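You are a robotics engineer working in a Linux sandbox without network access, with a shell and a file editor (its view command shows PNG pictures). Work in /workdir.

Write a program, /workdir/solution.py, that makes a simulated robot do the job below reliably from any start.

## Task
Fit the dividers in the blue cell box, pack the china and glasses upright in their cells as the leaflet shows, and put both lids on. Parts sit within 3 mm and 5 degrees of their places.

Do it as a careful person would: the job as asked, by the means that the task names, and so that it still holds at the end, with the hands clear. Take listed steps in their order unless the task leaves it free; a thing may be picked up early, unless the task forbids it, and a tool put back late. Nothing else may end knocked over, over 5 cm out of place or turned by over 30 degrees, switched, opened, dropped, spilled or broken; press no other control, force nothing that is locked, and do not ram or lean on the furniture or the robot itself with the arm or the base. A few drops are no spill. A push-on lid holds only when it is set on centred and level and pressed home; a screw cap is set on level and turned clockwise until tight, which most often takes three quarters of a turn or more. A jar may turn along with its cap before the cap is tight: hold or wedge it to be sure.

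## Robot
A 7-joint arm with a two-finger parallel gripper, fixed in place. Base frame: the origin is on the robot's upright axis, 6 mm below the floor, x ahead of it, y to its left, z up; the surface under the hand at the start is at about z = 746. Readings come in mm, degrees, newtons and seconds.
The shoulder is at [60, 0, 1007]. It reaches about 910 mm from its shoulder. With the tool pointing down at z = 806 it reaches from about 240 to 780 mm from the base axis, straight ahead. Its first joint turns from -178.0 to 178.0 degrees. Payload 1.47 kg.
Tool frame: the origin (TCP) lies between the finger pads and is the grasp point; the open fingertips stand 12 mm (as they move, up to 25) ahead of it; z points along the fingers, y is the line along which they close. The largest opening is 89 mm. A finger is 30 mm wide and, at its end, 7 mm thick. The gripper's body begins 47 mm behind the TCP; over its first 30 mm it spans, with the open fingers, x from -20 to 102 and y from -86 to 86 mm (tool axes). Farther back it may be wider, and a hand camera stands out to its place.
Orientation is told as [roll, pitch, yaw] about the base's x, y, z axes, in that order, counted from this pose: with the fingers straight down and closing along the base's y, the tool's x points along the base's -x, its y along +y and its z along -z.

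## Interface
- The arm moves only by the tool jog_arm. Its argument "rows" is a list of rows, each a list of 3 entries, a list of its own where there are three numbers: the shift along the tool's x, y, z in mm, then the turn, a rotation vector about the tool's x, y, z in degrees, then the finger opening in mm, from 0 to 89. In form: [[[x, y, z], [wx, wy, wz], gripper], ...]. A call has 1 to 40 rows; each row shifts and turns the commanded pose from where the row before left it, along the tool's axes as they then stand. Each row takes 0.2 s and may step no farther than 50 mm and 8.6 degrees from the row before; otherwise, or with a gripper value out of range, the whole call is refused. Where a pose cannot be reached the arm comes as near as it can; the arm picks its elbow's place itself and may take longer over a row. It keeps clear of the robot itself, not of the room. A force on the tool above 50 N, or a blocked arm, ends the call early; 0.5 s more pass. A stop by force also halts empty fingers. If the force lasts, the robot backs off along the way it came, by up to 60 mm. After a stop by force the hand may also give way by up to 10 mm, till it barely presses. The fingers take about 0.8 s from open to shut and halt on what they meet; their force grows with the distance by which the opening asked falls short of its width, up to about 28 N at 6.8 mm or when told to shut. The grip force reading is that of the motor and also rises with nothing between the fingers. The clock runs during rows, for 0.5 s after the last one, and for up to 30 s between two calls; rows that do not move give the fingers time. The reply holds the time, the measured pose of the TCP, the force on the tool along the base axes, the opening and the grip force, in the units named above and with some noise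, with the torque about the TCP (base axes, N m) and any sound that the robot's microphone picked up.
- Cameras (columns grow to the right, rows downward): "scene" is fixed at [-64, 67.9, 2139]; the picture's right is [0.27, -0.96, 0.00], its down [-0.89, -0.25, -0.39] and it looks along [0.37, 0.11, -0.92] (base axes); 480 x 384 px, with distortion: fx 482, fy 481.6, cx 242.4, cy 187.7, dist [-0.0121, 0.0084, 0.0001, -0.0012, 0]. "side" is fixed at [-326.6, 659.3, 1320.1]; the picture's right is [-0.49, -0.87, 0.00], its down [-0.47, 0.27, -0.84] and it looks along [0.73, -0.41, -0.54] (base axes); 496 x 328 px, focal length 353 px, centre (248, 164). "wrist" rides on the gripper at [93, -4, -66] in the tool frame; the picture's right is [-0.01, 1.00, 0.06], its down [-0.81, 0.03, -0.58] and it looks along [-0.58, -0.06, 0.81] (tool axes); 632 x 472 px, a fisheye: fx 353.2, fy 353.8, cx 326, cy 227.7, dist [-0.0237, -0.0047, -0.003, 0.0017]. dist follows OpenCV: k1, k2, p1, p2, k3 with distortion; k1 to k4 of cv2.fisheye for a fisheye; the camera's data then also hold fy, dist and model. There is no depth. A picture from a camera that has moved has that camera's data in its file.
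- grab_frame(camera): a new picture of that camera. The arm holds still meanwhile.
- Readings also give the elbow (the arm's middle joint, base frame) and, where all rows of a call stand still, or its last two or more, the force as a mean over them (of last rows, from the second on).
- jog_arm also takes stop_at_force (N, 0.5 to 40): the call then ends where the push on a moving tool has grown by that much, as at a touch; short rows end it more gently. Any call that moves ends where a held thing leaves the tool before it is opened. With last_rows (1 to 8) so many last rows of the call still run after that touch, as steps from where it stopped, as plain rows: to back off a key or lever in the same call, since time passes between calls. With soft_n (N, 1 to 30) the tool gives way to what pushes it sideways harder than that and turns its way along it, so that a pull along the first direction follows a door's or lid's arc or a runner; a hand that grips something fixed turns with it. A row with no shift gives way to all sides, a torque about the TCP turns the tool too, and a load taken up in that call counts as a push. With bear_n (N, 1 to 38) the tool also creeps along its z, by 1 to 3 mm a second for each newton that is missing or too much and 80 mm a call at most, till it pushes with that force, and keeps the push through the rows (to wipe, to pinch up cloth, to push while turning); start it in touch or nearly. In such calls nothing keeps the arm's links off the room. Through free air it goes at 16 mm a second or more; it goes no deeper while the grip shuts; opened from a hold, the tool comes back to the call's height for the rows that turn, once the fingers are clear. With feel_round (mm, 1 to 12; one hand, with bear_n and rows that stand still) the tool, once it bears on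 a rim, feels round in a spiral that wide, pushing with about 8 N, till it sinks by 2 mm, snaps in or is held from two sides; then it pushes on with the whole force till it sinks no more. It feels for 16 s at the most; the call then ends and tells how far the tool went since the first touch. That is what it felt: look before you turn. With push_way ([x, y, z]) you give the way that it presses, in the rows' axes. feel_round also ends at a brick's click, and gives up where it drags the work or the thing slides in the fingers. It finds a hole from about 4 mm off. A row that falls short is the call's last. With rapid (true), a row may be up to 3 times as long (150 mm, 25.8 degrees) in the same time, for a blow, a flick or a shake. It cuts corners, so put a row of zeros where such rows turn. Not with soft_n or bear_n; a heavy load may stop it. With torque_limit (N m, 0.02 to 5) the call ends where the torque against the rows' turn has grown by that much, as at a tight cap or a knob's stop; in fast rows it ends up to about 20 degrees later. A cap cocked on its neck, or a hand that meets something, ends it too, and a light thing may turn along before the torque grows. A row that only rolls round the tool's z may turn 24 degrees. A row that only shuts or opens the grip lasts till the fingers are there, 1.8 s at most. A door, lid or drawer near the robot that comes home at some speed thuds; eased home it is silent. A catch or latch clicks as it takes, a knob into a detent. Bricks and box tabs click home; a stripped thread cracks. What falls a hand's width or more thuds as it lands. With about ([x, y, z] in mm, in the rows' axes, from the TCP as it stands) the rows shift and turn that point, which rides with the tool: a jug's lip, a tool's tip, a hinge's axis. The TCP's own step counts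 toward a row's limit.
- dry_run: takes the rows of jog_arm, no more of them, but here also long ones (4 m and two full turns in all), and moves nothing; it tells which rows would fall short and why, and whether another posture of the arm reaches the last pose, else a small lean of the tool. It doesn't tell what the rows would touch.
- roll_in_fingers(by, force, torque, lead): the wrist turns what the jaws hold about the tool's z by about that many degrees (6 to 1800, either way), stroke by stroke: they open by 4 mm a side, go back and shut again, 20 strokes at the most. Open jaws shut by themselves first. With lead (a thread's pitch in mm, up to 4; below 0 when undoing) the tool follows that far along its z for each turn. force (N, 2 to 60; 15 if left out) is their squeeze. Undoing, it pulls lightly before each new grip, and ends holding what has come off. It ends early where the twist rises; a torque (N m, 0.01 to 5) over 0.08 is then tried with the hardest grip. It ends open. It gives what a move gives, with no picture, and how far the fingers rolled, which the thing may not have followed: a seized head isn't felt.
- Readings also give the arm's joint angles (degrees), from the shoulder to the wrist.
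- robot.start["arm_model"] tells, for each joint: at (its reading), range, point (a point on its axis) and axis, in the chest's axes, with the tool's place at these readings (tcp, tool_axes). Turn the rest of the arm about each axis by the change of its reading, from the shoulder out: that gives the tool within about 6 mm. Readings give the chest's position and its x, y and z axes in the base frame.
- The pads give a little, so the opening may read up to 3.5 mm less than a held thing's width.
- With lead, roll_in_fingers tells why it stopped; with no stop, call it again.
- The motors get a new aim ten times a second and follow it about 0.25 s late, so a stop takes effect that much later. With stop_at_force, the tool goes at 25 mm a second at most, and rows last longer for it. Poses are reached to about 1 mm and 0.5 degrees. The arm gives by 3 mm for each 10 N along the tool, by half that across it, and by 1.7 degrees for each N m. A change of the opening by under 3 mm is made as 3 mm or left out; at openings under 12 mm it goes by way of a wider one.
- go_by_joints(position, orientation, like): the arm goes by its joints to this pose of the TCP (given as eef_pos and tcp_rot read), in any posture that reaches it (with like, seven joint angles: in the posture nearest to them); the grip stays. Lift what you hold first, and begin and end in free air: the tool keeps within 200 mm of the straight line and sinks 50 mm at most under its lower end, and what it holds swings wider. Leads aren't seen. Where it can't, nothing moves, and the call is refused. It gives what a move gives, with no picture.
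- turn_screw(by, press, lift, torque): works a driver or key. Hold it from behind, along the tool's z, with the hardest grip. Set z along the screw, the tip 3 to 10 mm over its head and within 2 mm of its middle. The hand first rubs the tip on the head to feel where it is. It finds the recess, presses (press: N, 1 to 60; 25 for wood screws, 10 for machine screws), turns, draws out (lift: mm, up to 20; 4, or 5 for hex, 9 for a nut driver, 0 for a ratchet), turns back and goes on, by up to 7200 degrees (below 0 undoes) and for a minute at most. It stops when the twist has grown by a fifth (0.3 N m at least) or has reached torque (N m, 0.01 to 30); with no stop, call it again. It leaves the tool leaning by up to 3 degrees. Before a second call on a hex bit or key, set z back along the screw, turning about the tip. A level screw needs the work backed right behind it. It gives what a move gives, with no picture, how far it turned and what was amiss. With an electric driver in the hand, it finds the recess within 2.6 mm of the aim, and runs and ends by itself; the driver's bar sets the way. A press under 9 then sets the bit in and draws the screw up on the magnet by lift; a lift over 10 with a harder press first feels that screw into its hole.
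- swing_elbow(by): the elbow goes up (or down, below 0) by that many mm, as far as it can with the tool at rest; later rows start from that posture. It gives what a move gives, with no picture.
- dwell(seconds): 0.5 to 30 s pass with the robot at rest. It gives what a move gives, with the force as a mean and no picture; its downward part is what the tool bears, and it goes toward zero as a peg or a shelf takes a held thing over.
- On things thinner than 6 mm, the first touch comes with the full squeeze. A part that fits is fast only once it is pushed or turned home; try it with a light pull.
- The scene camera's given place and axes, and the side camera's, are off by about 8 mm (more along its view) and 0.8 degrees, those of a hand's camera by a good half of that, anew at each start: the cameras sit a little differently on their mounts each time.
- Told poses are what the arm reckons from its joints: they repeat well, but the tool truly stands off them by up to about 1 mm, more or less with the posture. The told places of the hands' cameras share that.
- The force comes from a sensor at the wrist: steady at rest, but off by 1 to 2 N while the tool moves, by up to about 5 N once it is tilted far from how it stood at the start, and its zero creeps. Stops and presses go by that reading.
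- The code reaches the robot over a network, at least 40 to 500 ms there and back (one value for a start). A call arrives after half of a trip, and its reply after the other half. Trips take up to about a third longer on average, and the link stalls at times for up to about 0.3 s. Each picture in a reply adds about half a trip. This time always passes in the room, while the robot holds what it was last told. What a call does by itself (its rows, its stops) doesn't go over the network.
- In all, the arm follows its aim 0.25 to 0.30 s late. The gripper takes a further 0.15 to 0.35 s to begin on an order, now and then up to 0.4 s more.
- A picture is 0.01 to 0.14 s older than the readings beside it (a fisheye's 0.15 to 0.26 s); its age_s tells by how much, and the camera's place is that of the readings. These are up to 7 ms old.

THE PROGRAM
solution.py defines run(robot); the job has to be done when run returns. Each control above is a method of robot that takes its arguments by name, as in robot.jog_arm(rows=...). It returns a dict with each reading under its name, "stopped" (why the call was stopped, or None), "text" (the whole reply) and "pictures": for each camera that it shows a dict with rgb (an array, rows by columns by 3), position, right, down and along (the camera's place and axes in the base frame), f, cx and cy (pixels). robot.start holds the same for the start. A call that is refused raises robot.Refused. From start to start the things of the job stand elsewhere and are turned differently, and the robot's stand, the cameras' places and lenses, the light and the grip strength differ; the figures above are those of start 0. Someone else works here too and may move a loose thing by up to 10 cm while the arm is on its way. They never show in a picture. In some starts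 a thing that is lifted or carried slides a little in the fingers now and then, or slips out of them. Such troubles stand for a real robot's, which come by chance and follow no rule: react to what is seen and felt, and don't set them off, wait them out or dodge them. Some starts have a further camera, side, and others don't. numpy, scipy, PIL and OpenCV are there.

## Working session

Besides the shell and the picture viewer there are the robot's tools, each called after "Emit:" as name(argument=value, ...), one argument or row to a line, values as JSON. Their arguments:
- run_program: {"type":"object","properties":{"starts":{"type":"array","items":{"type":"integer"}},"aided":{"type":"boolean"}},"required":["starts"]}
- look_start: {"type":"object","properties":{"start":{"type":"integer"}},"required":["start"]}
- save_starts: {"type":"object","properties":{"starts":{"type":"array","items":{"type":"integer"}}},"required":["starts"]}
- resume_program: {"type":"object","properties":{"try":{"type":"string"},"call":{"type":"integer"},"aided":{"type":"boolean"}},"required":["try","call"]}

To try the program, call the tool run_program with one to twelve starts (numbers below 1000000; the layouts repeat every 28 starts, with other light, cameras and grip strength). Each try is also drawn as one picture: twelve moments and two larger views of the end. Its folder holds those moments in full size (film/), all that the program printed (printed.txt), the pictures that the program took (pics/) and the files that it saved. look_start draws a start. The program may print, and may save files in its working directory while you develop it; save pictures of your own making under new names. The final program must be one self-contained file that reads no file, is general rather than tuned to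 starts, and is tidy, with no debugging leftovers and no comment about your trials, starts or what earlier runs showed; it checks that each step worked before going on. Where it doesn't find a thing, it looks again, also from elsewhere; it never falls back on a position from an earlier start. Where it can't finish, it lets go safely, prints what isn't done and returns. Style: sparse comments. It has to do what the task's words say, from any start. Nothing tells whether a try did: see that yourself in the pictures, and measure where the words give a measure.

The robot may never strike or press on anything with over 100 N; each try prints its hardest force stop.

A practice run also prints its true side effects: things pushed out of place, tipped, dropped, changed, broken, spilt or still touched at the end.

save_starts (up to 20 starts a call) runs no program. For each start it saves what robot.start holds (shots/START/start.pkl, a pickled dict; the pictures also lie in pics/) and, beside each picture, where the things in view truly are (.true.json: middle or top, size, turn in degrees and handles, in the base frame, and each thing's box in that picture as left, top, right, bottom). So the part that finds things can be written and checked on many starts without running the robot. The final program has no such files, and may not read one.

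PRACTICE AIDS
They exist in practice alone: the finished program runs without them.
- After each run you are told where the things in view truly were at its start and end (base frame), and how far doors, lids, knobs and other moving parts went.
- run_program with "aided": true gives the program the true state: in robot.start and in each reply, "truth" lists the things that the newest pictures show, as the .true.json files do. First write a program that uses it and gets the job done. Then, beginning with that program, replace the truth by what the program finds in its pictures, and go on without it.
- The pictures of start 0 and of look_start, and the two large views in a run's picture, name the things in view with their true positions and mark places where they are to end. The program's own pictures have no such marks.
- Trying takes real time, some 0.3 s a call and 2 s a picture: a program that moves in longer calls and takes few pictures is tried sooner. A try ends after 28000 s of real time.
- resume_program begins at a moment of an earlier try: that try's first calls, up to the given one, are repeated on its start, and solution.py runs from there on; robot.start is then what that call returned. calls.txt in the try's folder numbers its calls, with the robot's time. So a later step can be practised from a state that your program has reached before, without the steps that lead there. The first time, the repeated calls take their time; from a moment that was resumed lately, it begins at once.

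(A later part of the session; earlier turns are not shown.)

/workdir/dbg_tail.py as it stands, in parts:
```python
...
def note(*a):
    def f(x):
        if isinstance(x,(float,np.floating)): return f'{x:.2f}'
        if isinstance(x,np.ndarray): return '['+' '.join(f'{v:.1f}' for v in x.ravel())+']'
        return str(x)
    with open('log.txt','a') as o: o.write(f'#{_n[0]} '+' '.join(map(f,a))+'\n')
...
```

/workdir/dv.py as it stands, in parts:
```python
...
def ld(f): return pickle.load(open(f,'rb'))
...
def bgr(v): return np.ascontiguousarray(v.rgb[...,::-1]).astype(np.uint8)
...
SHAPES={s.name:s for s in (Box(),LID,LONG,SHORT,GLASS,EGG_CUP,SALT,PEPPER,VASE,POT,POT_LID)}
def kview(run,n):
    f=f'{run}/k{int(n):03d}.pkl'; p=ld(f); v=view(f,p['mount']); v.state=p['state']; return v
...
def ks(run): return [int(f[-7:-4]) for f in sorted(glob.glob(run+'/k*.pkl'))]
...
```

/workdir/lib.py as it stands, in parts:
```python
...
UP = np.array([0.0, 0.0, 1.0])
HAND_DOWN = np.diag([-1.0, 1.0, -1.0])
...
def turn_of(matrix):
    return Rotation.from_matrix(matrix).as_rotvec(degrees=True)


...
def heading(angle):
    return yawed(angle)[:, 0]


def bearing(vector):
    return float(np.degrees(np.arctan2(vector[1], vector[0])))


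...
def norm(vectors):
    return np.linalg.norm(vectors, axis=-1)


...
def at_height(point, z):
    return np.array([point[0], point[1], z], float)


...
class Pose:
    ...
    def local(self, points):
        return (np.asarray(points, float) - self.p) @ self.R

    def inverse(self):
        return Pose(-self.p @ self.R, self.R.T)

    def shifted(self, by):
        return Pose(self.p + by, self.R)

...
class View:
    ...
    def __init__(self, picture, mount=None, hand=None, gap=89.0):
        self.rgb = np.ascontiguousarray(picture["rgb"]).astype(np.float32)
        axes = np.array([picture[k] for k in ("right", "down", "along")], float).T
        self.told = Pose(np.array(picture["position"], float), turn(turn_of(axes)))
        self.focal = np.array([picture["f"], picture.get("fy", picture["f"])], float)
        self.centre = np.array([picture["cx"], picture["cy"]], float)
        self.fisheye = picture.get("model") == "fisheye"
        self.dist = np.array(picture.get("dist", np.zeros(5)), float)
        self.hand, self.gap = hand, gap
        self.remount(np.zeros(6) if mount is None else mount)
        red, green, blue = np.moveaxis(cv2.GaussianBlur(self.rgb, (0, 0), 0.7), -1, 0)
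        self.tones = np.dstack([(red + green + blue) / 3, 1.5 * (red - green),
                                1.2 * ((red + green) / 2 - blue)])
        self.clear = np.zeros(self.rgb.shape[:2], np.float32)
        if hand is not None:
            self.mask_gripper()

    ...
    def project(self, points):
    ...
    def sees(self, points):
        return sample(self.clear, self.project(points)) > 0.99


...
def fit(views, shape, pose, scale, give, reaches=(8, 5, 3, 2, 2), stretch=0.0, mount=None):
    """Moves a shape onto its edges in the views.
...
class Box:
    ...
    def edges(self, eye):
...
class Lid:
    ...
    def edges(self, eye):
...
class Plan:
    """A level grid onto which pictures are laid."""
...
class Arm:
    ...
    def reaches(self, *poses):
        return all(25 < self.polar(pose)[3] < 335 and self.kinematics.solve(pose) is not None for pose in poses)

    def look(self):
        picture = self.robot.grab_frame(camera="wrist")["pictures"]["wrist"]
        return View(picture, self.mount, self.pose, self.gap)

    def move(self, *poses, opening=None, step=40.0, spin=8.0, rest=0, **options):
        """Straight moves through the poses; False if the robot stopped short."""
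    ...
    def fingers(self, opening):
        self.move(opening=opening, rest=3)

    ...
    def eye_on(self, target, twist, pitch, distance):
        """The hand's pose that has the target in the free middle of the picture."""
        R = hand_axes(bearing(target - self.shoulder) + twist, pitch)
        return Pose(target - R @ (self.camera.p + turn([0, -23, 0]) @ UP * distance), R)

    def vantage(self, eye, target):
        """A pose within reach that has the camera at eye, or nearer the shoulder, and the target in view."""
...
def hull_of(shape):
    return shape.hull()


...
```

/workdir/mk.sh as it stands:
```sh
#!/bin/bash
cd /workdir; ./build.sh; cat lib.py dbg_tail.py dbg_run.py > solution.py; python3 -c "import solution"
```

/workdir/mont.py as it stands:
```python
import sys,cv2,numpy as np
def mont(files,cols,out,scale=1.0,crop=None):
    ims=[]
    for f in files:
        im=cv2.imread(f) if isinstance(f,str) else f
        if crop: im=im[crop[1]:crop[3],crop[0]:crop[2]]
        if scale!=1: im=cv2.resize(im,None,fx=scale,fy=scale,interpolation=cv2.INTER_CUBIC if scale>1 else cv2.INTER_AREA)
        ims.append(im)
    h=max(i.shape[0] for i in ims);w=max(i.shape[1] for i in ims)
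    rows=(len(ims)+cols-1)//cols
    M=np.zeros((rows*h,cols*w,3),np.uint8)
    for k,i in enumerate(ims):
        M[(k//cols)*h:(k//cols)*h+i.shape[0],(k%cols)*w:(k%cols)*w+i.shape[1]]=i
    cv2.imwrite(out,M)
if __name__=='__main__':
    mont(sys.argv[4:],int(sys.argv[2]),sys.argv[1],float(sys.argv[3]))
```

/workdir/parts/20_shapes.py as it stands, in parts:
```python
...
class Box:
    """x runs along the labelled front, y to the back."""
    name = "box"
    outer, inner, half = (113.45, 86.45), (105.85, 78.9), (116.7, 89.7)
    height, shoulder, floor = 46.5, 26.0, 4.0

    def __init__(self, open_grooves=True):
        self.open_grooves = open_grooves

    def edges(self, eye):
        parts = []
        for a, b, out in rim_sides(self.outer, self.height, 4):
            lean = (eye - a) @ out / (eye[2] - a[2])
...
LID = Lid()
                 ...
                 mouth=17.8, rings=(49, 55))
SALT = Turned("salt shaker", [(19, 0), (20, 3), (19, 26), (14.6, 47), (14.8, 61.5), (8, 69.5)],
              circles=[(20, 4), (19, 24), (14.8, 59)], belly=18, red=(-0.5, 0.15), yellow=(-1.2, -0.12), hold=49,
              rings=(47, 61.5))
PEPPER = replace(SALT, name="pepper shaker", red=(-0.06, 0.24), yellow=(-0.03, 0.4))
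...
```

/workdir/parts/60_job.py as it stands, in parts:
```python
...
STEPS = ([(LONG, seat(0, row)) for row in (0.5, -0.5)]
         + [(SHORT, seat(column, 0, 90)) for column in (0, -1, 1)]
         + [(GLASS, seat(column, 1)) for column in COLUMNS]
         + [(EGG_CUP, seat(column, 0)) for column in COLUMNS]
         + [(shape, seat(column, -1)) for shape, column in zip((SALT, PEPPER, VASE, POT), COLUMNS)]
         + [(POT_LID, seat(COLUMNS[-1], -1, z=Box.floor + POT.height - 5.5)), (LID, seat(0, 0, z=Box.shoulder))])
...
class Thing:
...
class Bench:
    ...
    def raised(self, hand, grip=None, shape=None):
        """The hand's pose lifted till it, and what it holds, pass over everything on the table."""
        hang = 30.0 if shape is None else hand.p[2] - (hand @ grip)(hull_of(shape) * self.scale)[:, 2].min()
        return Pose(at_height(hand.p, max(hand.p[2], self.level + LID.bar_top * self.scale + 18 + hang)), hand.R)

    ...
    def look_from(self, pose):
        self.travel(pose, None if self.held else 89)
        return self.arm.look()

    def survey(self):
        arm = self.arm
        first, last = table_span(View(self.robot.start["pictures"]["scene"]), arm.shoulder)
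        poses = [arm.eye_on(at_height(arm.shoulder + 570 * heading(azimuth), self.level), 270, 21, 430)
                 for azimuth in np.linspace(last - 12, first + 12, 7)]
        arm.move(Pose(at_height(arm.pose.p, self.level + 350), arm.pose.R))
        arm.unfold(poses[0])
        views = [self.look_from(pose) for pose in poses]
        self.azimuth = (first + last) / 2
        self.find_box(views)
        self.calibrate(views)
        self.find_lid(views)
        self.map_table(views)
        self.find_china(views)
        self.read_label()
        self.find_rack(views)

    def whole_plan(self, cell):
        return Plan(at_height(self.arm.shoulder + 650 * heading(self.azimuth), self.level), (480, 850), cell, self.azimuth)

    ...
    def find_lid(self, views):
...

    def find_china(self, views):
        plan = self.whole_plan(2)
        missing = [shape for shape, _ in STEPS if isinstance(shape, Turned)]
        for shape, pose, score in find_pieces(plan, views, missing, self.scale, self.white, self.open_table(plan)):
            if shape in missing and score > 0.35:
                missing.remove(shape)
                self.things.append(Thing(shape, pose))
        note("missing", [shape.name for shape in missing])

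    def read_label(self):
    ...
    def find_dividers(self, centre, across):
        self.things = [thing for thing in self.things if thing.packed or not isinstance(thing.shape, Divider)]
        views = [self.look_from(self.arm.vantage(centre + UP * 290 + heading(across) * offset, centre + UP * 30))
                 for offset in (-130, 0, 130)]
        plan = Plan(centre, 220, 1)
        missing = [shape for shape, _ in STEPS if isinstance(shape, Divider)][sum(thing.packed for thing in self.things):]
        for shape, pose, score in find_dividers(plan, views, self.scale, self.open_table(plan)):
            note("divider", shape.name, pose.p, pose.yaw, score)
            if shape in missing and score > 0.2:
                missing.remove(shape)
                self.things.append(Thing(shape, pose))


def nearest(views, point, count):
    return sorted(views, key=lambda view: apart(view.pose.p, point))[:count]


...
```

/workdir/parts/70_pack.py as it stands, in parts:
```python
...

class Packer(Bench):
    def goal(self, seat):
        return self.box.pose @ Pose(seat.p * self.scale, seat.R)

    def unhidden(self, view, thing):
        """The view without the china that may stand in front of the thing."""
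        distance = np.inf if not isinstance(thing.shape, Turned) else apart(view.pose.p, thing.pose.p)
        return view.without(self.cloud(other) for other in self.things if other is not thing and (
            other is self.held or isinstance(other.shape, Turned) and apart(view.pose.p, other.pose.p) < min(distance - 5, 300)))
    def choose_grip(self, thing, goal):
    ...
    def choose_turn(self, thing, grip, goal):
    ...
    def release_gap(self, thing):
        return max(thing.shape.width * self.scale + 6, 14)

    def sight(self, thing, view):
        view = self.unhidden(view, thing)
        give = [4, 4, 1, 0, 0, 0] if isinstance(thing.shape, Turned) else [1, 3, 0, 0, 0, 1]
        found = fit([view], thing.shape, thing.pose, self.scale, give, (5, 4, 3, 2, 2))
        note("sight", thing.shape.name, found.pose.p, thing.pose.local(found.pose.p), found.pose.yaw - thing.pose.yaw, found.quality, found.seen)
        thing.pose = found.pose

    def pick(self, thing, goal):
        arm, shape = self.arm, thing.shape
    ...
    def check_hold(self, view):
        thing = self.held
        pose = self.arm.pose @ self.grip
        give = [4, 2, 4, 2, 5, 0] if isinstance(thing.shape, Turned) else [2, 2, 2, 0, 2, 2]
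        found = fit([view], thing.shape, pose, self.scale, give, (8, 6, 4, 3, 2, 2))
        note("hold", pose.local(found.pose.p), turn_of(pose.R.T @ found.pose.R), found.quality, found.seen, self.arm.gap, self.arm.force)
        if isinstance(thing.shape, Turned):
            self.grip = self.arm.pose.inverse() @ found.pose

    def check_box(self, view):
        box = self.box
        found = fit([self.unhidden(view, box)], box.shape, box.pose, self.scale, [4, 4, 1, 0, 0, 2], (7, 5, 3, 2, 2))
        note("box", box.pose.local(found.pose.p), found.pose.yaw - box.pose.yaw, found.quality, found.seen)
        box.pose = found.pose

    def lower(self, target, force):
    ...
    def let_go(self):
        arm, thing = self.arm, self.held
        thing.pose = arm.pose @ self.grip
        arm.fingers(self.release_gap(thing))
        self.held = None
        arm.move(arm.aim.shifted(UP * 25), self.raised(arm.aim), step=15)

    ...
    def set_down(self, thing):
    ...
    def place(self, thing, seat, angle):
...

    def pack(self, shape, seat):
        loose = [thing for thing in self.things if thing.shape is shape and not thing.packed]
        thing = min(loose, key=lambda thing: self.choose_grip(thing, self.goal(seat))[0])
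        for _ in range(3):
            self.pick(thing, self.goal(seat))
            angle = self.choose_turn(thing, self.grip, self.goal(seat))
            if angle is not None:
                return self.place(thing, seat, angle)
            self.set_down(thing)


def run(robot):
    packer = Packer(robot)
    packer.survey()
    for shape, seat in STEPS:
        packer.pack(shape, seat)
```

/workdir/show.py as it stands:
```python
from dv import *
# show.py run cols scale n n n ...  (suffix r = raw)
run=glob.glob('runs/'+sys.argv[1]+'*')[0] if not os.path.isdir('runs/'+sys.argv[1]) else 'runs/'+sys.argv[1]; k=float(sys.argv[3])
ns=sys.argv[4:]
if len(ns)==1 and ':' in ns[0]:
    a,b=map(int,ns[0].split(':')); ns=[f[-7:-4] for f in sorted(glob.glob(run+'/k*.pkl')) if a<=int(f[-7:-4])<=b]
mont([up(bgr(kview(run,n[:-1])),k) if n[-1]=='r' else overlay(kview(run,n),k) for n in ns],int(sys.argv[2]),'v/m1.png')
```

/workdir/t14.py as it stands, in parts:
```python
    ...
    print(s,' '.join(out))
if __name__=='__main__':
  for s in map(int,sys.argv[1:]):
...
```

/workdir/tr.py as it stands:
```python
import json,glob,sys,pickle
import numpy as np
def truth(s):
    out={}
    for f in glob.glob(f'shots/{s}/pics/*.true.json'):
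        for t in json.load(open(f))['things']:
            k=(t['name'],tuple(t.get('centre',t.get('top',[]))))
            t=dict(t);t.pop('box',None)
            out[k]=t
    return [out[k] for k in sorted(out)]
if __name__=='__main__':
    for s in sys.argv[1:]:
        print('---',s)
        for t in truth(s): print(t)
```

```bash
cd /workdir && python3 show.py 011 3 1 324 327 329 336 343 358 361 365 402 && sed -n '/^#32[0-9] /p;/^#35[6-9] /p;/^#36[0-4] /p;/^#4[5-7][0-9] /p' runs/011_start0/moves.txt | cut -c1-260
```

```text
#320 t=606.6 [511.8, 245.8, 877.3] [0.0, -0.8, -113.8] F=[0.1, -0.2, -0.4] T=[0.07, 0.05, 0.0] gap=88.4 gf=0.1 q=[36.0, 15.0, -8.0, 114.0, 2.0, 52.0, -39.0]  
#322 t=610.9 [274.1, 514.7, 876.5] [0.1, -0.3, -112.5] F=[0.1, -0.2, -0.2] T=[0.03, 0.03, 0.02] gap=88.4 gf=0.0 q=[61.0, 22.0, 7.0, 103.0, -3.0, 55.0, 2.0]  
#323 t=612.3 [274.5, 514.5, 876.6] [0.0, -0.3, -112.5] F=[0.0, 0.0, -0.3] T=[0.0, 0.01, 0.01] gap=88.4 gf=0.0 q=[61.0, 22.0, 7.0, 103.0, -3.0, 55.0, 2.0]  
#325 t=614.9 [274.7, 513.3, 877.6] [-0.3, 0.1, -112.5] F=[0.0, -0.1, -0.3] T=[0.04, 0.0, 0.01] gap=53.6 gf=0.1 q=[61.0, 22.0, 7.0, 104.0, -3.0, 54.0, 2.0]  
#326 t=618.6 [274.7, 513.0, 815.6] [-0.3, 0.0, -112.5] F=[0.1, 0.0, -0.2] T=[0.0, 0.03, 0.01] gap=53.6 gf=0.0 q=[63.0, 27.0, 4.0, 107.0, -2.0, 46.0, 1.0]  
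#328 t=621.8 [274.9, 512.9, 816.4] [-0.1, 0.2, -112.5] F=[0.1, -0.1, -0.2] T=[0.02, 0.04, 0.01] gap=0.0 gf=22.4 q=[63.0, 27.0, 4.0, 107.0, -2.0, 46.0, 2.0]  
#357 t=676.5 [394.5, 247.7, 880.0] [-0.4, -4.9, -114.4] F=[0.1, -0.1, -0.7] T=[0.02, 0.03, 0.01] gap=29.5 gf=27.9 q=[44.0, -0.0, -7.0, 132.0, -2.0, 53.0, -27.0]  
#359 t=678.6 [394.1, 248.0, 880.8] [-1.0, -4.1, -114.3] F=[0.2, 0.2, -0.9] T=[-0.02, 0.05, 0.0] gap=29.5 gf=28.1 q=[44.0, -0.0, -7.0, 132.0, -1.0, 53.0, -28.0]  
#360 t=680.9 [394.4, 248.1, 868.2] [-1.0, -4.1, -114.3] F=[0.1, -0.2, 0.1] T=[0.04, 0.0, 0.01] gap=29.5 gf=27.5 q=[44.0, 1.0, -7.0, 133.0, -1.0, 51.0, -28.0] stopped in row 7: the force on the tool changed by as much as was asked; the commanded pose now lies o
#362 t=683.6 [394.4, 248.1, 868.2] [-1.0, -4.1, -114.3] F=[0.0, -0.1, -0.1] T=[0.0, 0.03, 0.01] gap=35.6 gf=0.1 q=[44.0, 1.0, -7.0, 133.0, -1.0, 51.0, -28.0]  
#363 t=685.4 [394.0, 248.3, 877.8] [-1.4, -4.3, -114.3] F=[-0.1, -0.1, -0.1] T=[0.02, -0.01, 0.01] gap=35.6 gf=0.0 q=[44.0, 0.0, -7.0, 132.0, -1.0, 53.0, -28.0]  
#364 t=688.2 [394.0, 248.3, 878.0] [-1.3, -4.3, -114.3] F=[-0.0, 0.0, -0.2] T=[0.01, -0.01, 0.01] gap=88.7 gf=0.0 q=[44.0, -0.0, -7.0, 132.0, -1.0, 53.0, -28.0]  
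#450 t=837.0 [537.0, 170.6, 839.7] [1.9, -1.2, -159.7] F=[-0.1, 0.0, -0.0] T=[-0.01, 0.0, 0.01] gap=20.0 gf=0.0 q=[21.0, 17.0, -0.0, 117.0, -2.0, 47.0, 2.0]  
#451 t=838.8 [537.1, 170.3, 878.4] [1.9, -0.8, -159.7] F=[-0.3, 0.1, -0.5] T=[-0.01, -0.03, 0.01] gap=20.0 gf=0.0 q=[20.0, 13.0, -0.0, 115.0, -2.0, 52.0, 2.0]  
#452 t=841.3 [537.0, 170.3, 878.1] [1.9, -0.9, -159.7] F=[-0.2, -0.0, -0.2] T=[0.05, -0.02, 0.01] gap=88.7 gf=0.1 q=[20.0, 13.0, -0.0, 115.0, -2.0, 52.0, 2.0]  
#454 t=845.8 [829.9, 117.2, 876.6] [0.1, 31.9, 146.4] F=[-0.1, 0.2, -0.2] T=[-0.03, 0.0, 0.0] gap=88.7 gf=0.1 q=[25.0, 58.0, -21.0, 58.0, -8.0, 46.0, 55.0]  
#455 t=847.3 [830.0, 117.7, 877.0] [0.1, 31.9, 146.5] F=[-0.2, 0.0, 0.1] T=[0.01, 0.01, 0.02] gap=88.7 gf=0.1 q=[25.0, 57.0, -21.0, 58.0, -9.0, 46.0, 55.0]  
#457 t=850.1 [830.2, 116.4, 878.0] [0.0, 31.9, 146.2] F=[-0.3, 0.0, -0.1] T=[0.0, -0.02, 0.02] gap=29.2 gf=0.1 q=[25.0, 57.0, -21.0, 58.0, -8.0, 46.0, 55.0]  
#458 t=852.9 [831.0, 116.4, 836.5] [-0.3, 32.1, 146.1] F=[-1.0, 0.3, -0.3] T=[-0.04, -0.14, 0.04] gap=29.2 gf=0.1 q=[25.0, 60.0, -22.0, 59.0, -9.0, 41.0, 57.0]  
#460 t=855.8 [830.8, 116.4, 836.4] [-0.3, 32.2, 146.1] F=[-0.4, -0.0, 0.0] T=[-0.08, -0.04, 0.05] gap=15.1 gf=28.1 q=[25.0, 60.0, -22.0, 59.0, -9.0, 41.0, 57.0]  
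#462 t=858.7 [830.2, 116.8, 938.3] [-0.3, 32.1, 146.0] F=[-0.5, 0.2, -1.4] T=[-0.03, -0.04, 0.01] gap=15.1 gf=27.7 q=[24.0, 54.0, -21.0, 53.0, -8.0, 53.0, 53.0]  
#464 t=863.0 [478.8, 254.3, 937.9] [-0.4, 32.2, 155.4] F=[-0.3, 0.3, -1.4] T=[-0.02, -0.01, 0.0] gap=15.1 gf=27.7 q=[66.0, -2.0, -24.0, 130.0, -44.0, 46.0, 95.0]  
#465 t=864.4 [479.2, 254.4, 937.9] [-0.4, 32.2, 155.3] F=[0.0, 0.0, -1.6] T=[0.01, 0.01, 0.01] gap=15.1 gf=27.7 q=[66.0, -2.0, -24.0, 130.0, -44.0, 46.0, 95.0]  
#467 t=866.9 [478.1, 253.3, 889.7] [0.2, 32.4, 156.3] F=[-2.9, -3.3, 2.5] T=[-0.25, -0.11, 0.15] gap=15.7 gf=28.2 q=[64.0, 4.0, -24.0, 133.0, -47.0, 39.0, 100.0]  
#469 t=869.0 [478.3, 254.0, 889.1] [0.2, 32.4, 156.1] F=[-2.5, -3.3, 2.1] T=[-0.22, -0.13, 0.21] gap=15.7 gf=27.9 q=[64.0, 4.0, -24.0, 132.0, -47.0, 39.0, 100.0]  
#470 t=871.1 [478.8, 254.9, 882.4] [-0.3, 32.4, 155.7] F=[-1.8, -0.9, 0.9] T=[0.01, -0.09, 0.09] gap=15.1 gf=28.1 q=[64.0, 5.0, -24.0, 133.0, -48.0, 38.0, 101.0] stopped in row 6: the force on the tool changed by as much as was asked; the commanded pose now li
#472 t=873.8 [479.0, 255.2, 882.0] [-0.7, 32.0, 155.4] F=[-0.8, -0.0, 0.1] T=[0.01, -0.06, 0.04] gap=22.0 gf=0.3 q=[64.0, 4.0, -24.0, 133.0, -47.0, 37.0, 101.0]  
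#473 t=875.5 [479.6, 254.8, 882.4] [-0.7, 32.0, 155.4] F=[-0.3, 0.2, -0.2] T=[-0.03, -0.04, 0.0] gap=21.6 gf=0.1 q=[63.0, 4.0, -24.0, 133.0, -47.0, 37.0, 101.0]  
#474 t=878.1 [479.2, 255.0, 882.4] [-0.7, 32.0, 155.4] F=[-0.4, 0.2, -0.1] T=[-0.03, -0.03, 0.0] gap=88.4 gf=0.1 q=[63.0, 4.0, -24.0, 133.0, -47.0, 37.0, 101.0]  
```

View /workdir/v/m1.png

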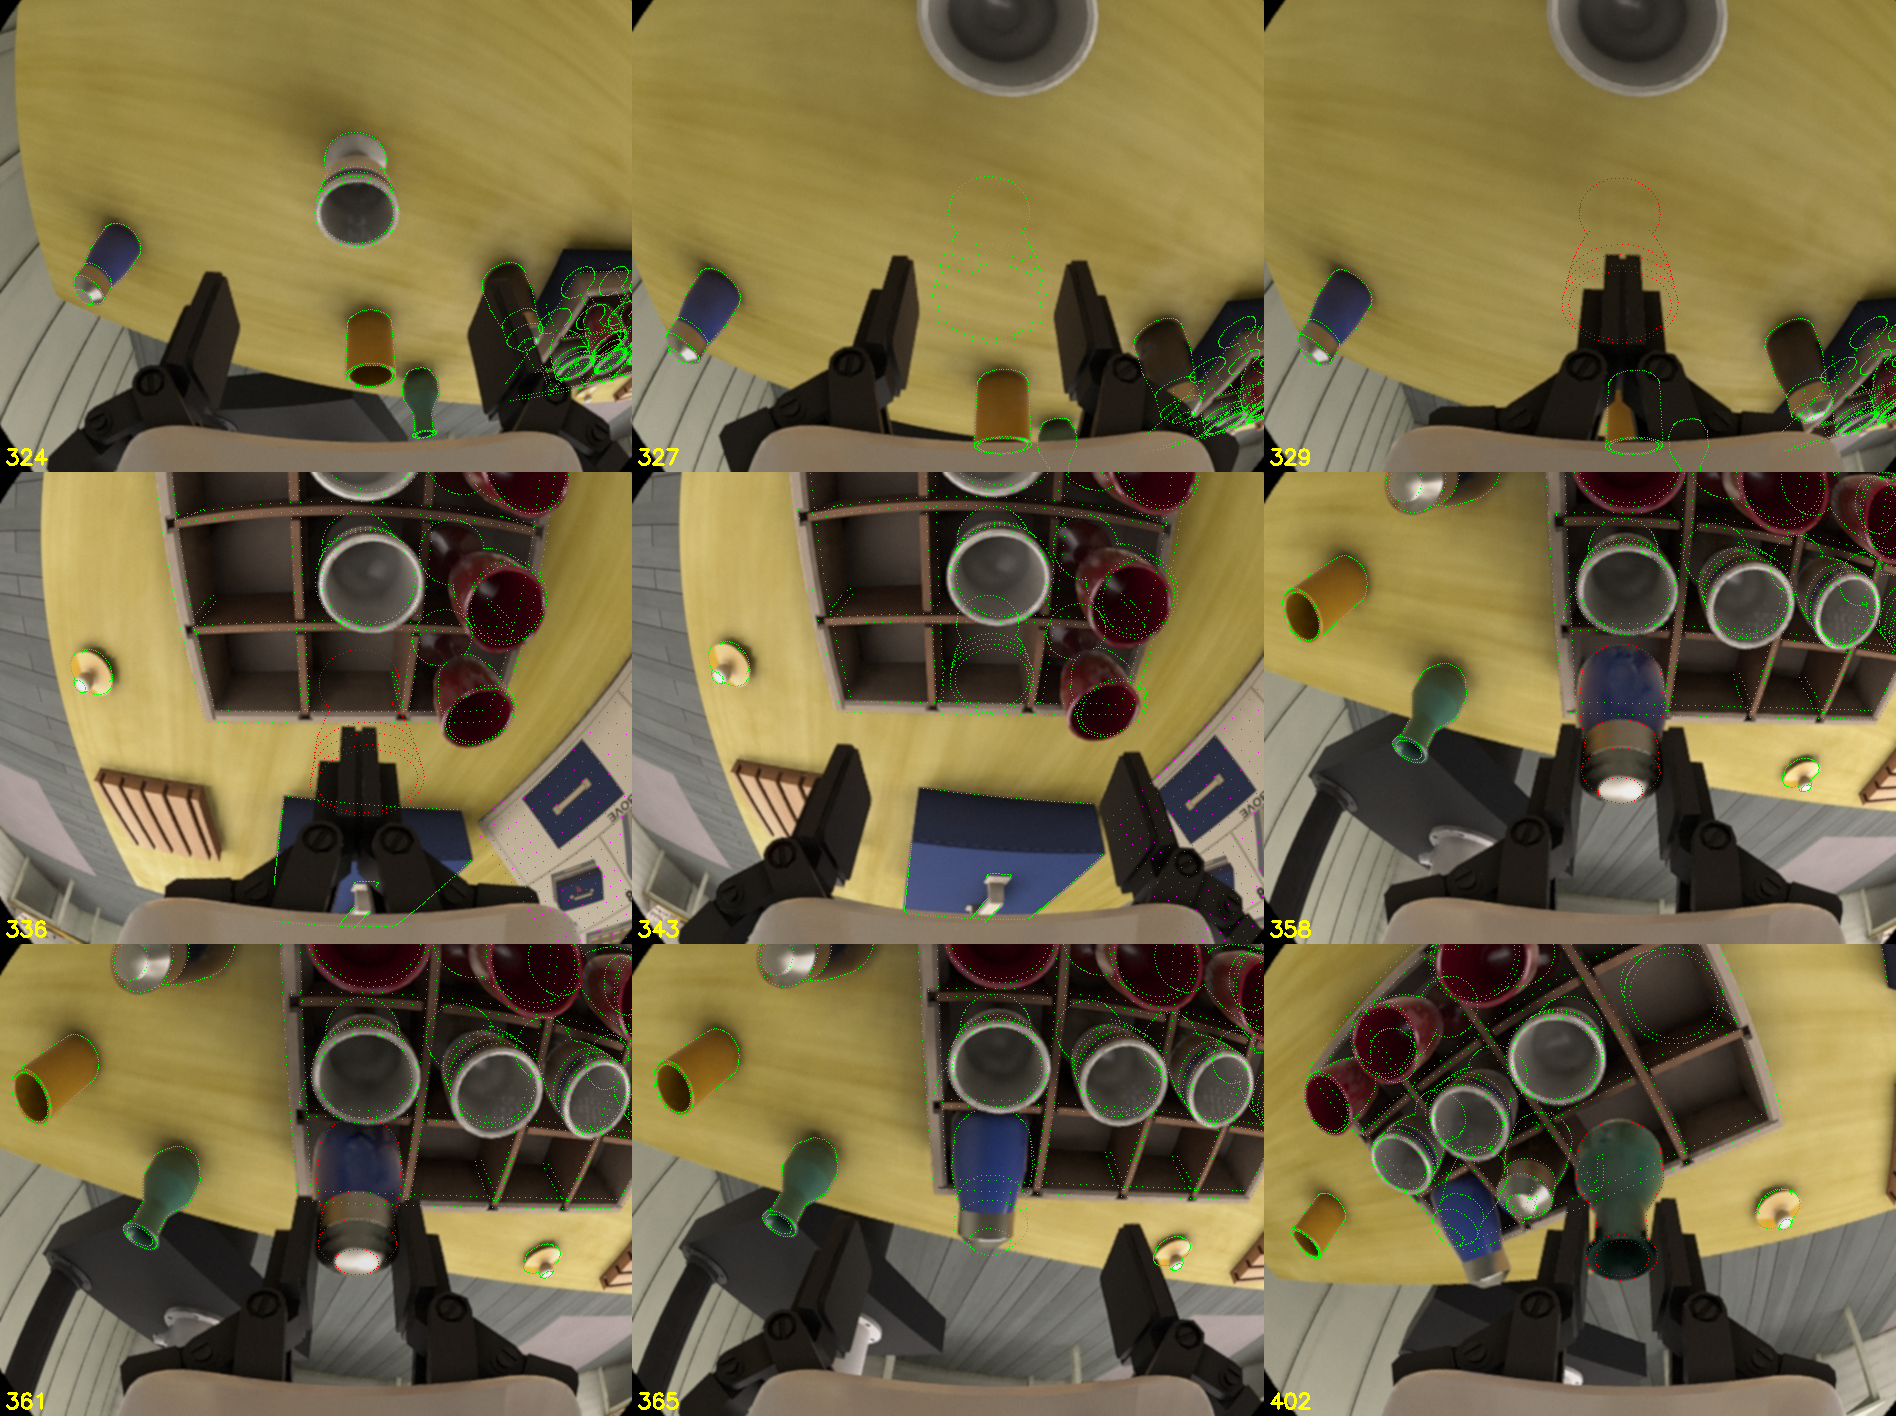

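```bash
cd /workdir && python3 show.py 011 3 1 446 449 453 456 461 466 468 471 475
```

```text
(no output)
```

View /workdir/v/m1.png

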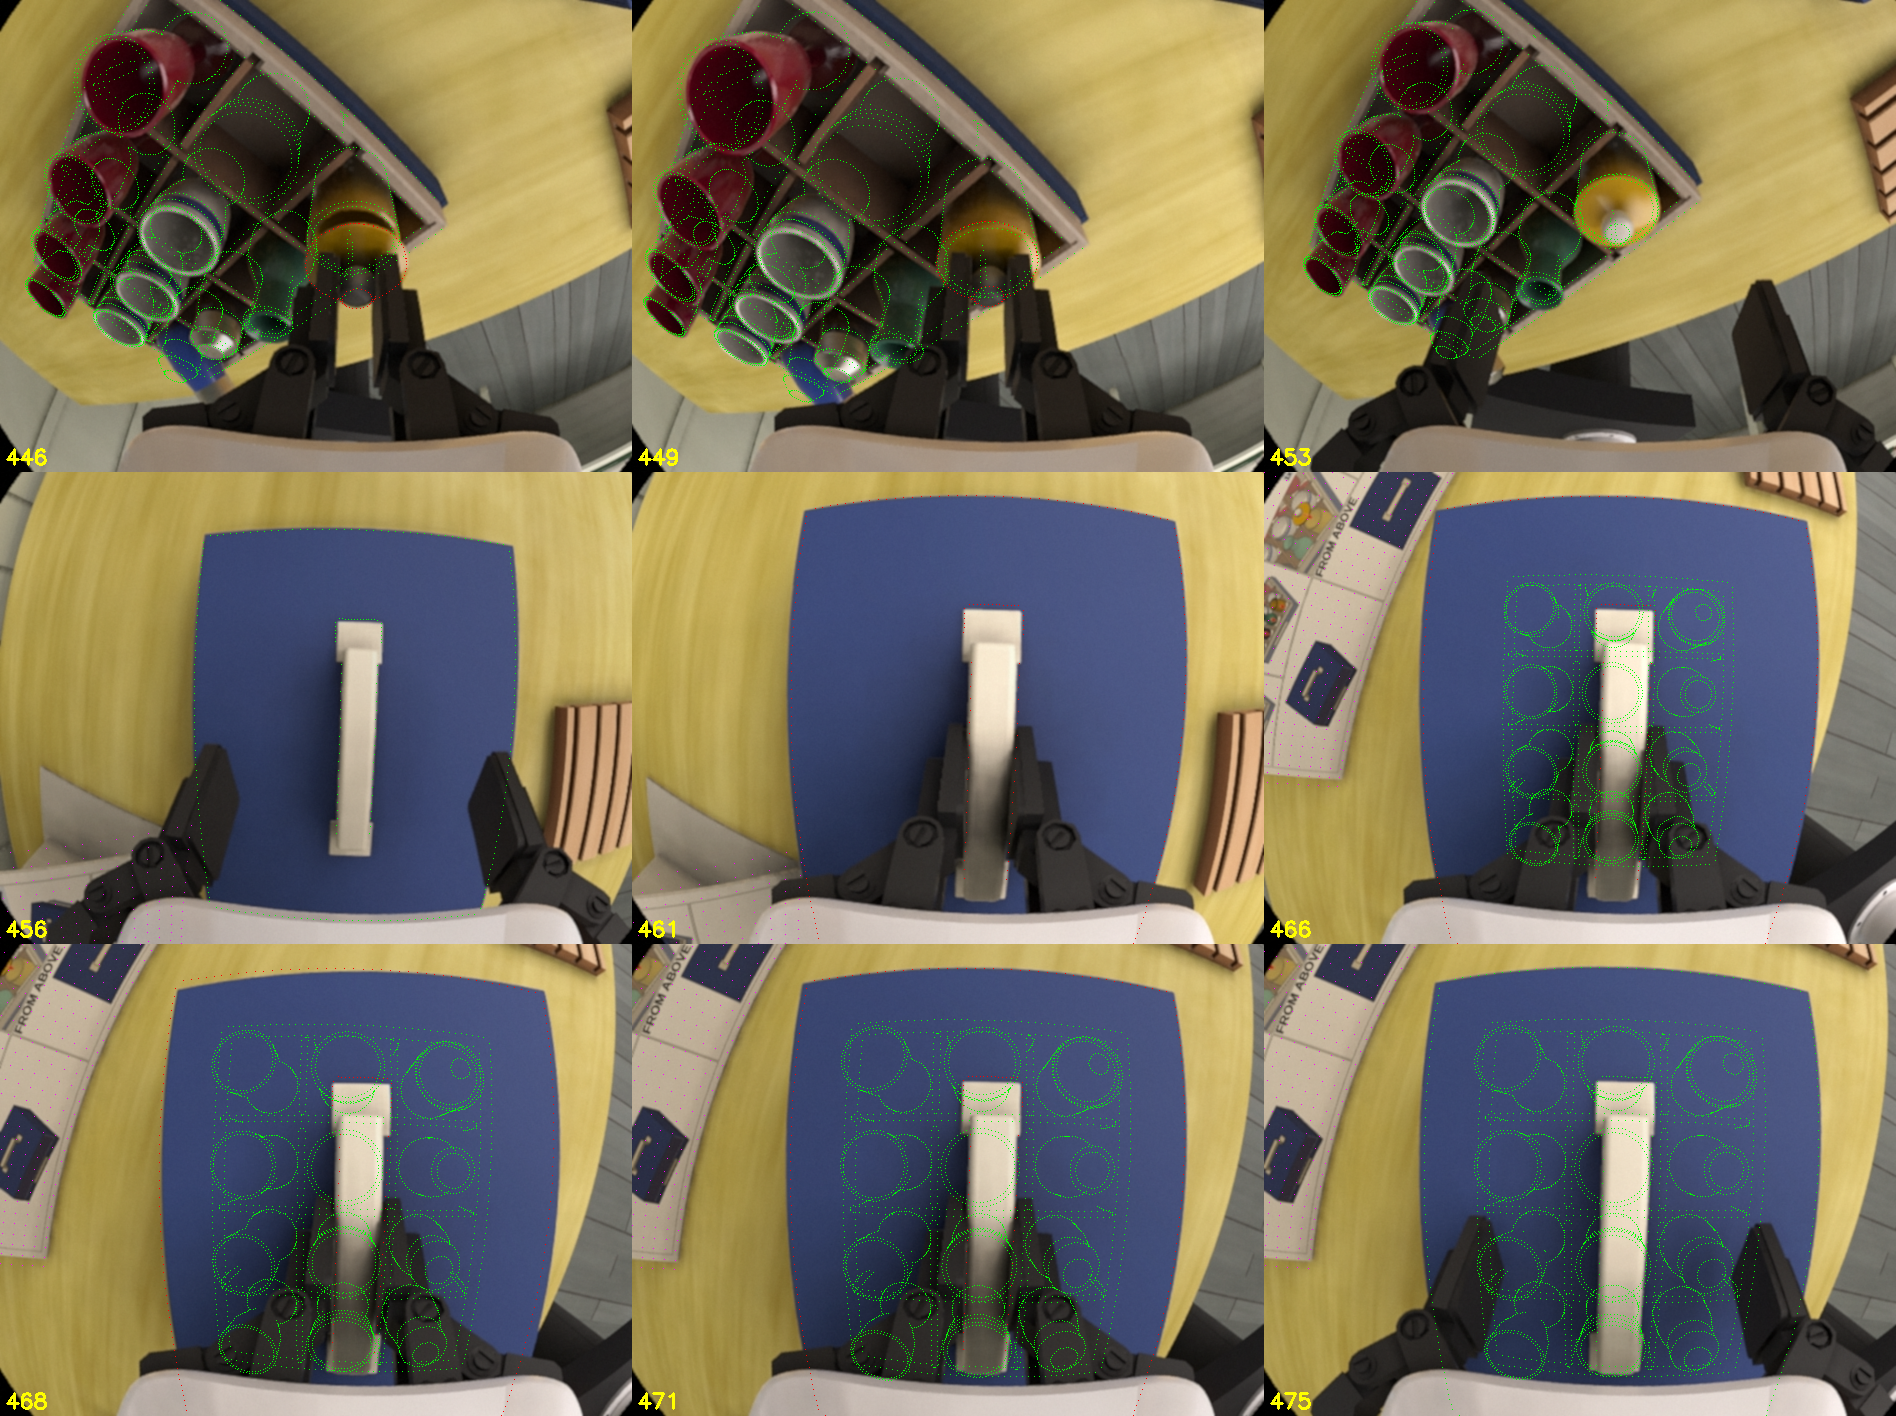

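```bash
cd /workdir && cat > t16.py <<'E'
from dv import *
run='runs/011_start0'
def crops(name,n=6,run=run,size=300):
    out=[]
    cand=[]
    for k in ks(run):
        st=ld(f'{run}/k{k:03d}.pkl')['state']
        for nm,p,R,packed,held in st['things']:
            if nm==name and not packed:
                v=None
                cand.append((k,p,R,held))
    res=[]
    for k,p,R,held in cand:
        pk=ld(f'{run}/k{k:03d}.pkl'); eye=np.array(pk['position'])
        if held: continue
        d=norm(eye-p-UP*35); el=np.degrees(np.arcsin((eye[2]-p[2]-35)/d))
        if d<260: res.append((el,d,k,p,R))
    res.sort(key=lambda r:r[0])
    ok=[]
    for el,d,k,p,R in res:
        v=kview(run,k)
        if v.sees(Pose(p,R)(hull_of(SHAPES[name]))).mean()>0.8: ok.append((el,d,k,p,R,v))
    for i in np.linspace(0,len(ok)-1,n).astype(int):
        el,d,k,p,R,v=ok[i]; sc=v.state['scale']
        f=fit([v],SHAPES[name],Pose(p,R),sc,[3,3,0.3,0,0,0],(5,3,2,2))
        e=SHAPES[name].edges(f.pose.local(v.pose.p)/sc); uv=v.project(f.pose(e.points*sc))
        c=(uv.min(0)+uv.max(0))/2; h=(uv.max(0)-uv.min(0)).max()/2+8; z=size/(2*h)
        M=np.array([[z,0,size/2-z*c[0]],[0,z,size/2-z*c[1]]])
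        im=cv2.warpAffine((255*(bgr(v)/255.)**0.7).astype(np.uint8),M,(size,size),flags=cv2.INTER_CUBIC)
        for u in uv: cv2.circle(im,tuple((M@[*u,1]).round().astype(int).tolist()),0,(0,255,0),-1)
        cv2.putText(im,f'{k} el{el:.0f} d{d:.0f} q{f.quality:.2f}',(2,12),0,.45,(0,0,255))
        out.append(im)
    return out
if __name__=='__main__':
    mont(sum([crops(n) for n in sys.argv[1:]],[]),6,'v/m1.png')
E
python3 t16.py 'salt shaker' 'pepper shaker' vase glass
```

```text
(no output)
```

View /workdir/v/m1.png

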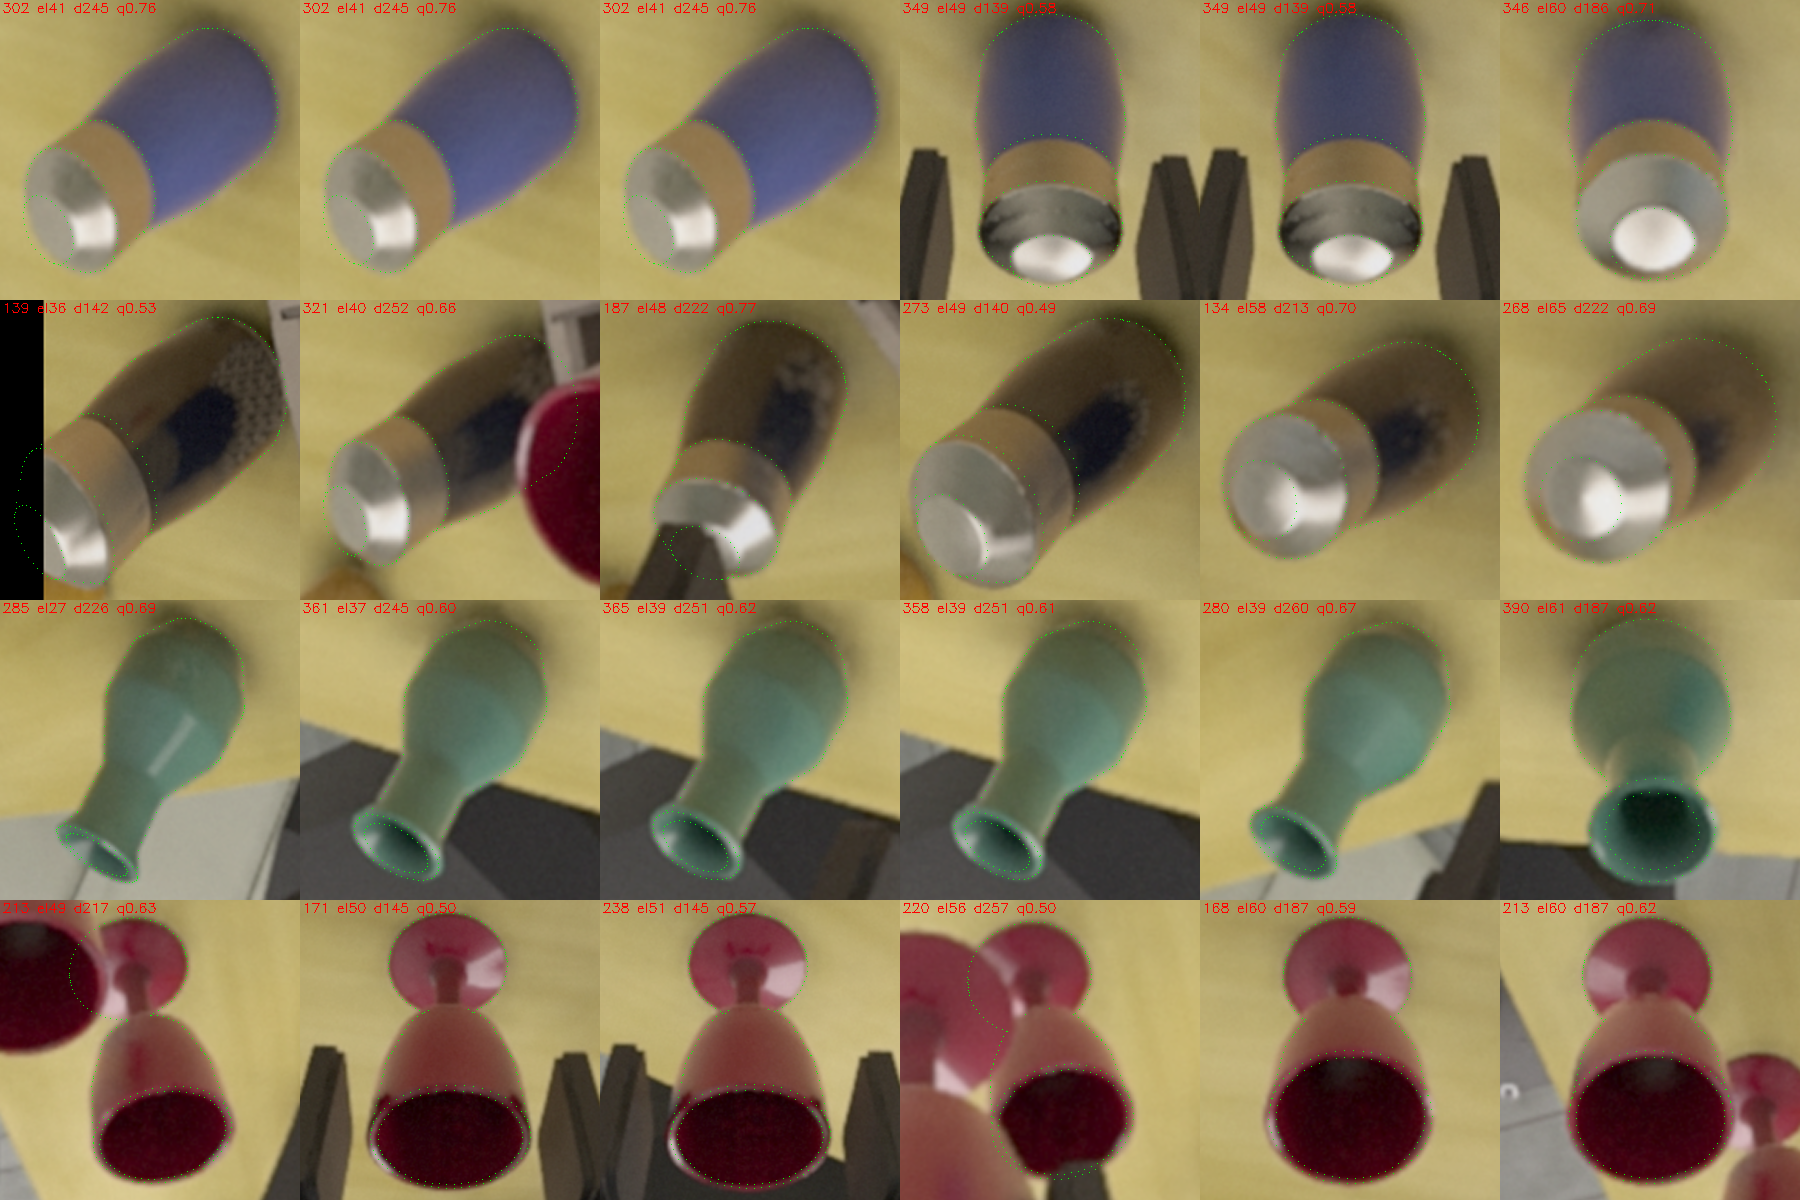

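```bash
cd /workdir && python3 - <<'E'
import re
p='parts/20_shapes.py'; s=open(p).read()
s=s.replace("46.5, 26.0, 4.0","46.5, 26.0, 5.0").replace("(14.6, 47), (14.8, 61.5)","(14.6, 48), (14.8, 61.8)").replace("rings=(47, 61.5)","rings=(48, 61.8)")
open(p,'w').write(s)

p='parts/60_job.py'; s=open(p).read()
s=s.replace('''        self.find_china(views)
''','''        self.find_china(self.whole_plan(2), views)
''')
s=s.replace('''    def find_china(self, views):
        plan = self.whole_plan(2)
        missing = [shape for shape, _ in STEPS if isinstance(shape, Turned)]
''','''    def missing(self, kind):
        shapes = [shape for shape, _ in STEPS if isinstance(shape, kind)]
        for thing in self.things:
            if thing.shape in shapes:
                shapes.remove(thing.shape)
        return shapes

    def find_china(self, plan, views):
        missing = self.missing(Turned)
''')
s=s.replace('''                missing.remove(shape)
                self.things.append(Thing(shape, pose))
        note("missing"''','''                missing.remove(shape)
                self.things.append(Thing(shape, pose))
                note("found", shape.name, pose.p, score)
        note("missing"''')
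s=s.replace('''        missing = [shape for shape, _ in STEPS if isinstance(shape, Divider)][sum(thing.packed for thing in self.things):]
''','''        missing = self.missing(Divider)
''')
s=s.replace('''

def nearest(views''','''
    def search(self, thing):
        self.things.remove(thing)
        centre = at_height(thing.pose.p, self.level)
        if isinstance(thing.shape, Divider):
            return self.find_dividers(centre, thing.pose.yaw + 90)
        inward = bearing(self.arm.shoulder - centre)
        views = [self.look_from(self.arm.vantage(centre + UP * 290 + heading(inward + angle) * 130, centre + UP * 30))
                 for angle in (-100, 0, 100)]
        if thing.shape is LID:
            return self.find_lid(views)
        self.find_china(Plan(centre, 220, 2), views)


def nearest(views''')
open(p,'w').write(s)

p='parts/70_pack.py'; s=open(p).read()
s=s.replace('''class Packer(Bench):''','''class Gone(Exception):
    pass


class Packer(Bench):''')
s=s.replace('''        thing.pose = found.pose

    def pick''','''        if found.quality < 0.35:
            raise Gone
        thing.pose = found.pose

    def pick''')
s=s.replace('''        arm.look()
        arm.fingers(0)
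        self.held, self.grip = thing, arm.pose.inverse() @ thing.pose
        note("closed", arm.gap, shape.width * self.scale, self.grip.p, turn_of(self.grip.R @ HAND_DOWN), arm.force)
        self.check_hold(arm.look())
''','''        self.sight(thing, arm.look())
        arm.fingers(0)
        if arm.gap < shape.width * self.scale - 4.5 or arm.gap < 0.7:
            arm.fingers(self.release_gap(thing))
            raise Gone
        view = arm.look()
        self.sight(thing, view)
        self.held, self.grip = thing, arm.pose.inverse() @ thing.pose
        note("closed", arm.gap, shape.width * self.scale, self.grip.p, turn_of(self.grip.R @ HAND_DOWN), arm.force)
        self.check_hold(view)
''')
s=s.replace('''        if isinstance(thing.shape, Turned):
            self.grip = self.arm.pose.inverse() @ found.pose
''','''        if self.arm.gap < 0.7:
            note("SLIPPED", self.arm.stopped)
            thing.pose, self.held = pose, None
            raise Gone
        if norm(pose.local(found.pose.p)) > 4.5 or norm(turn_of(pose.R.T @ found.pose.R)) > 3:
            note("SLID")
            self.grip = self.arm.pose.inverse() @ found.pose
''')
s=s.replace('''        box.pose = found.pose
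''','''        if found.quality > 0.65:
            box.pose = found.pose
''')
a=s.index("    def pack(self"); 
s=s[:a]+'''    def pack(self, shape, seat):
        for _ in range(5):
            loose = [thing for thing in self.things if thing.shape is shape and not thing.packed]
            if not loose:
                return note("NOT FOUND", shape.name)
            thing = min(loose, key=lambda thing: self.choose_grip(thing, self.goal(seat))[0])
            try:
                self.pick(thing, self.goal(seat))
                angle = self.choose_turn(thing, self.grip, self.goal(seat))
                if angle is not None:
                    return self.place(thing, seat, angle)
                note("REGRASP")
                self.set_down(thing)
            except Gone:
                note("GONE", shape.name)
                self.search(thing)
            except Trouble as trouble:
                return note("TROUBLE", trouble)


def run(robot):
    packer = Packer(robot)
    packer.survey()
    for shape, seat in STEPS:
        packer.pack(shape, seat)
    box = packer.box
    for way in ((250, 35, 290), (180, 40, 300), (110, 35, 290)):
        pose = packer.arm.eye_on(box.pose(UP * 60), *way)
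        if packer.arm.reaches(pose):
            packer.arm.move(packer.arm.aim.shifted(UP * 60))
            packer.look_from(pose)
'''
s=s.replace('''        arm.move(arm.aim.shifted(UP * 25), self.raised(arm.aim), step=15)''','''        arm.move(arm.aim.shifted(UP * 25), self.raised(arm.aim.shifted(UP * 50)), step=15)''')
open(p,'w').write(s)
E
cat dbg_tail.py | head -0; cat >> dbg_run.py <<'E'
    for l in open('log.txt'):
        if any(w in l for w in ('GONE','SLI','NOT F','TROUBLE','REGRASP','WARN')): print(l.rstrip()[:150])
E
./mk.sh; cat dbg_run.py
```

```text
_run=run
def run(robot):
    pickle.dump(robot.start, open('start.pkl', 'wb'))
    _run(robot)
    for l in open('log.txt'):
        if any(w in l for w in ('GONE','SLI','NOT F','TROUBLE','REGRASP','WARN')): print(l.rstrip()[:150])
```

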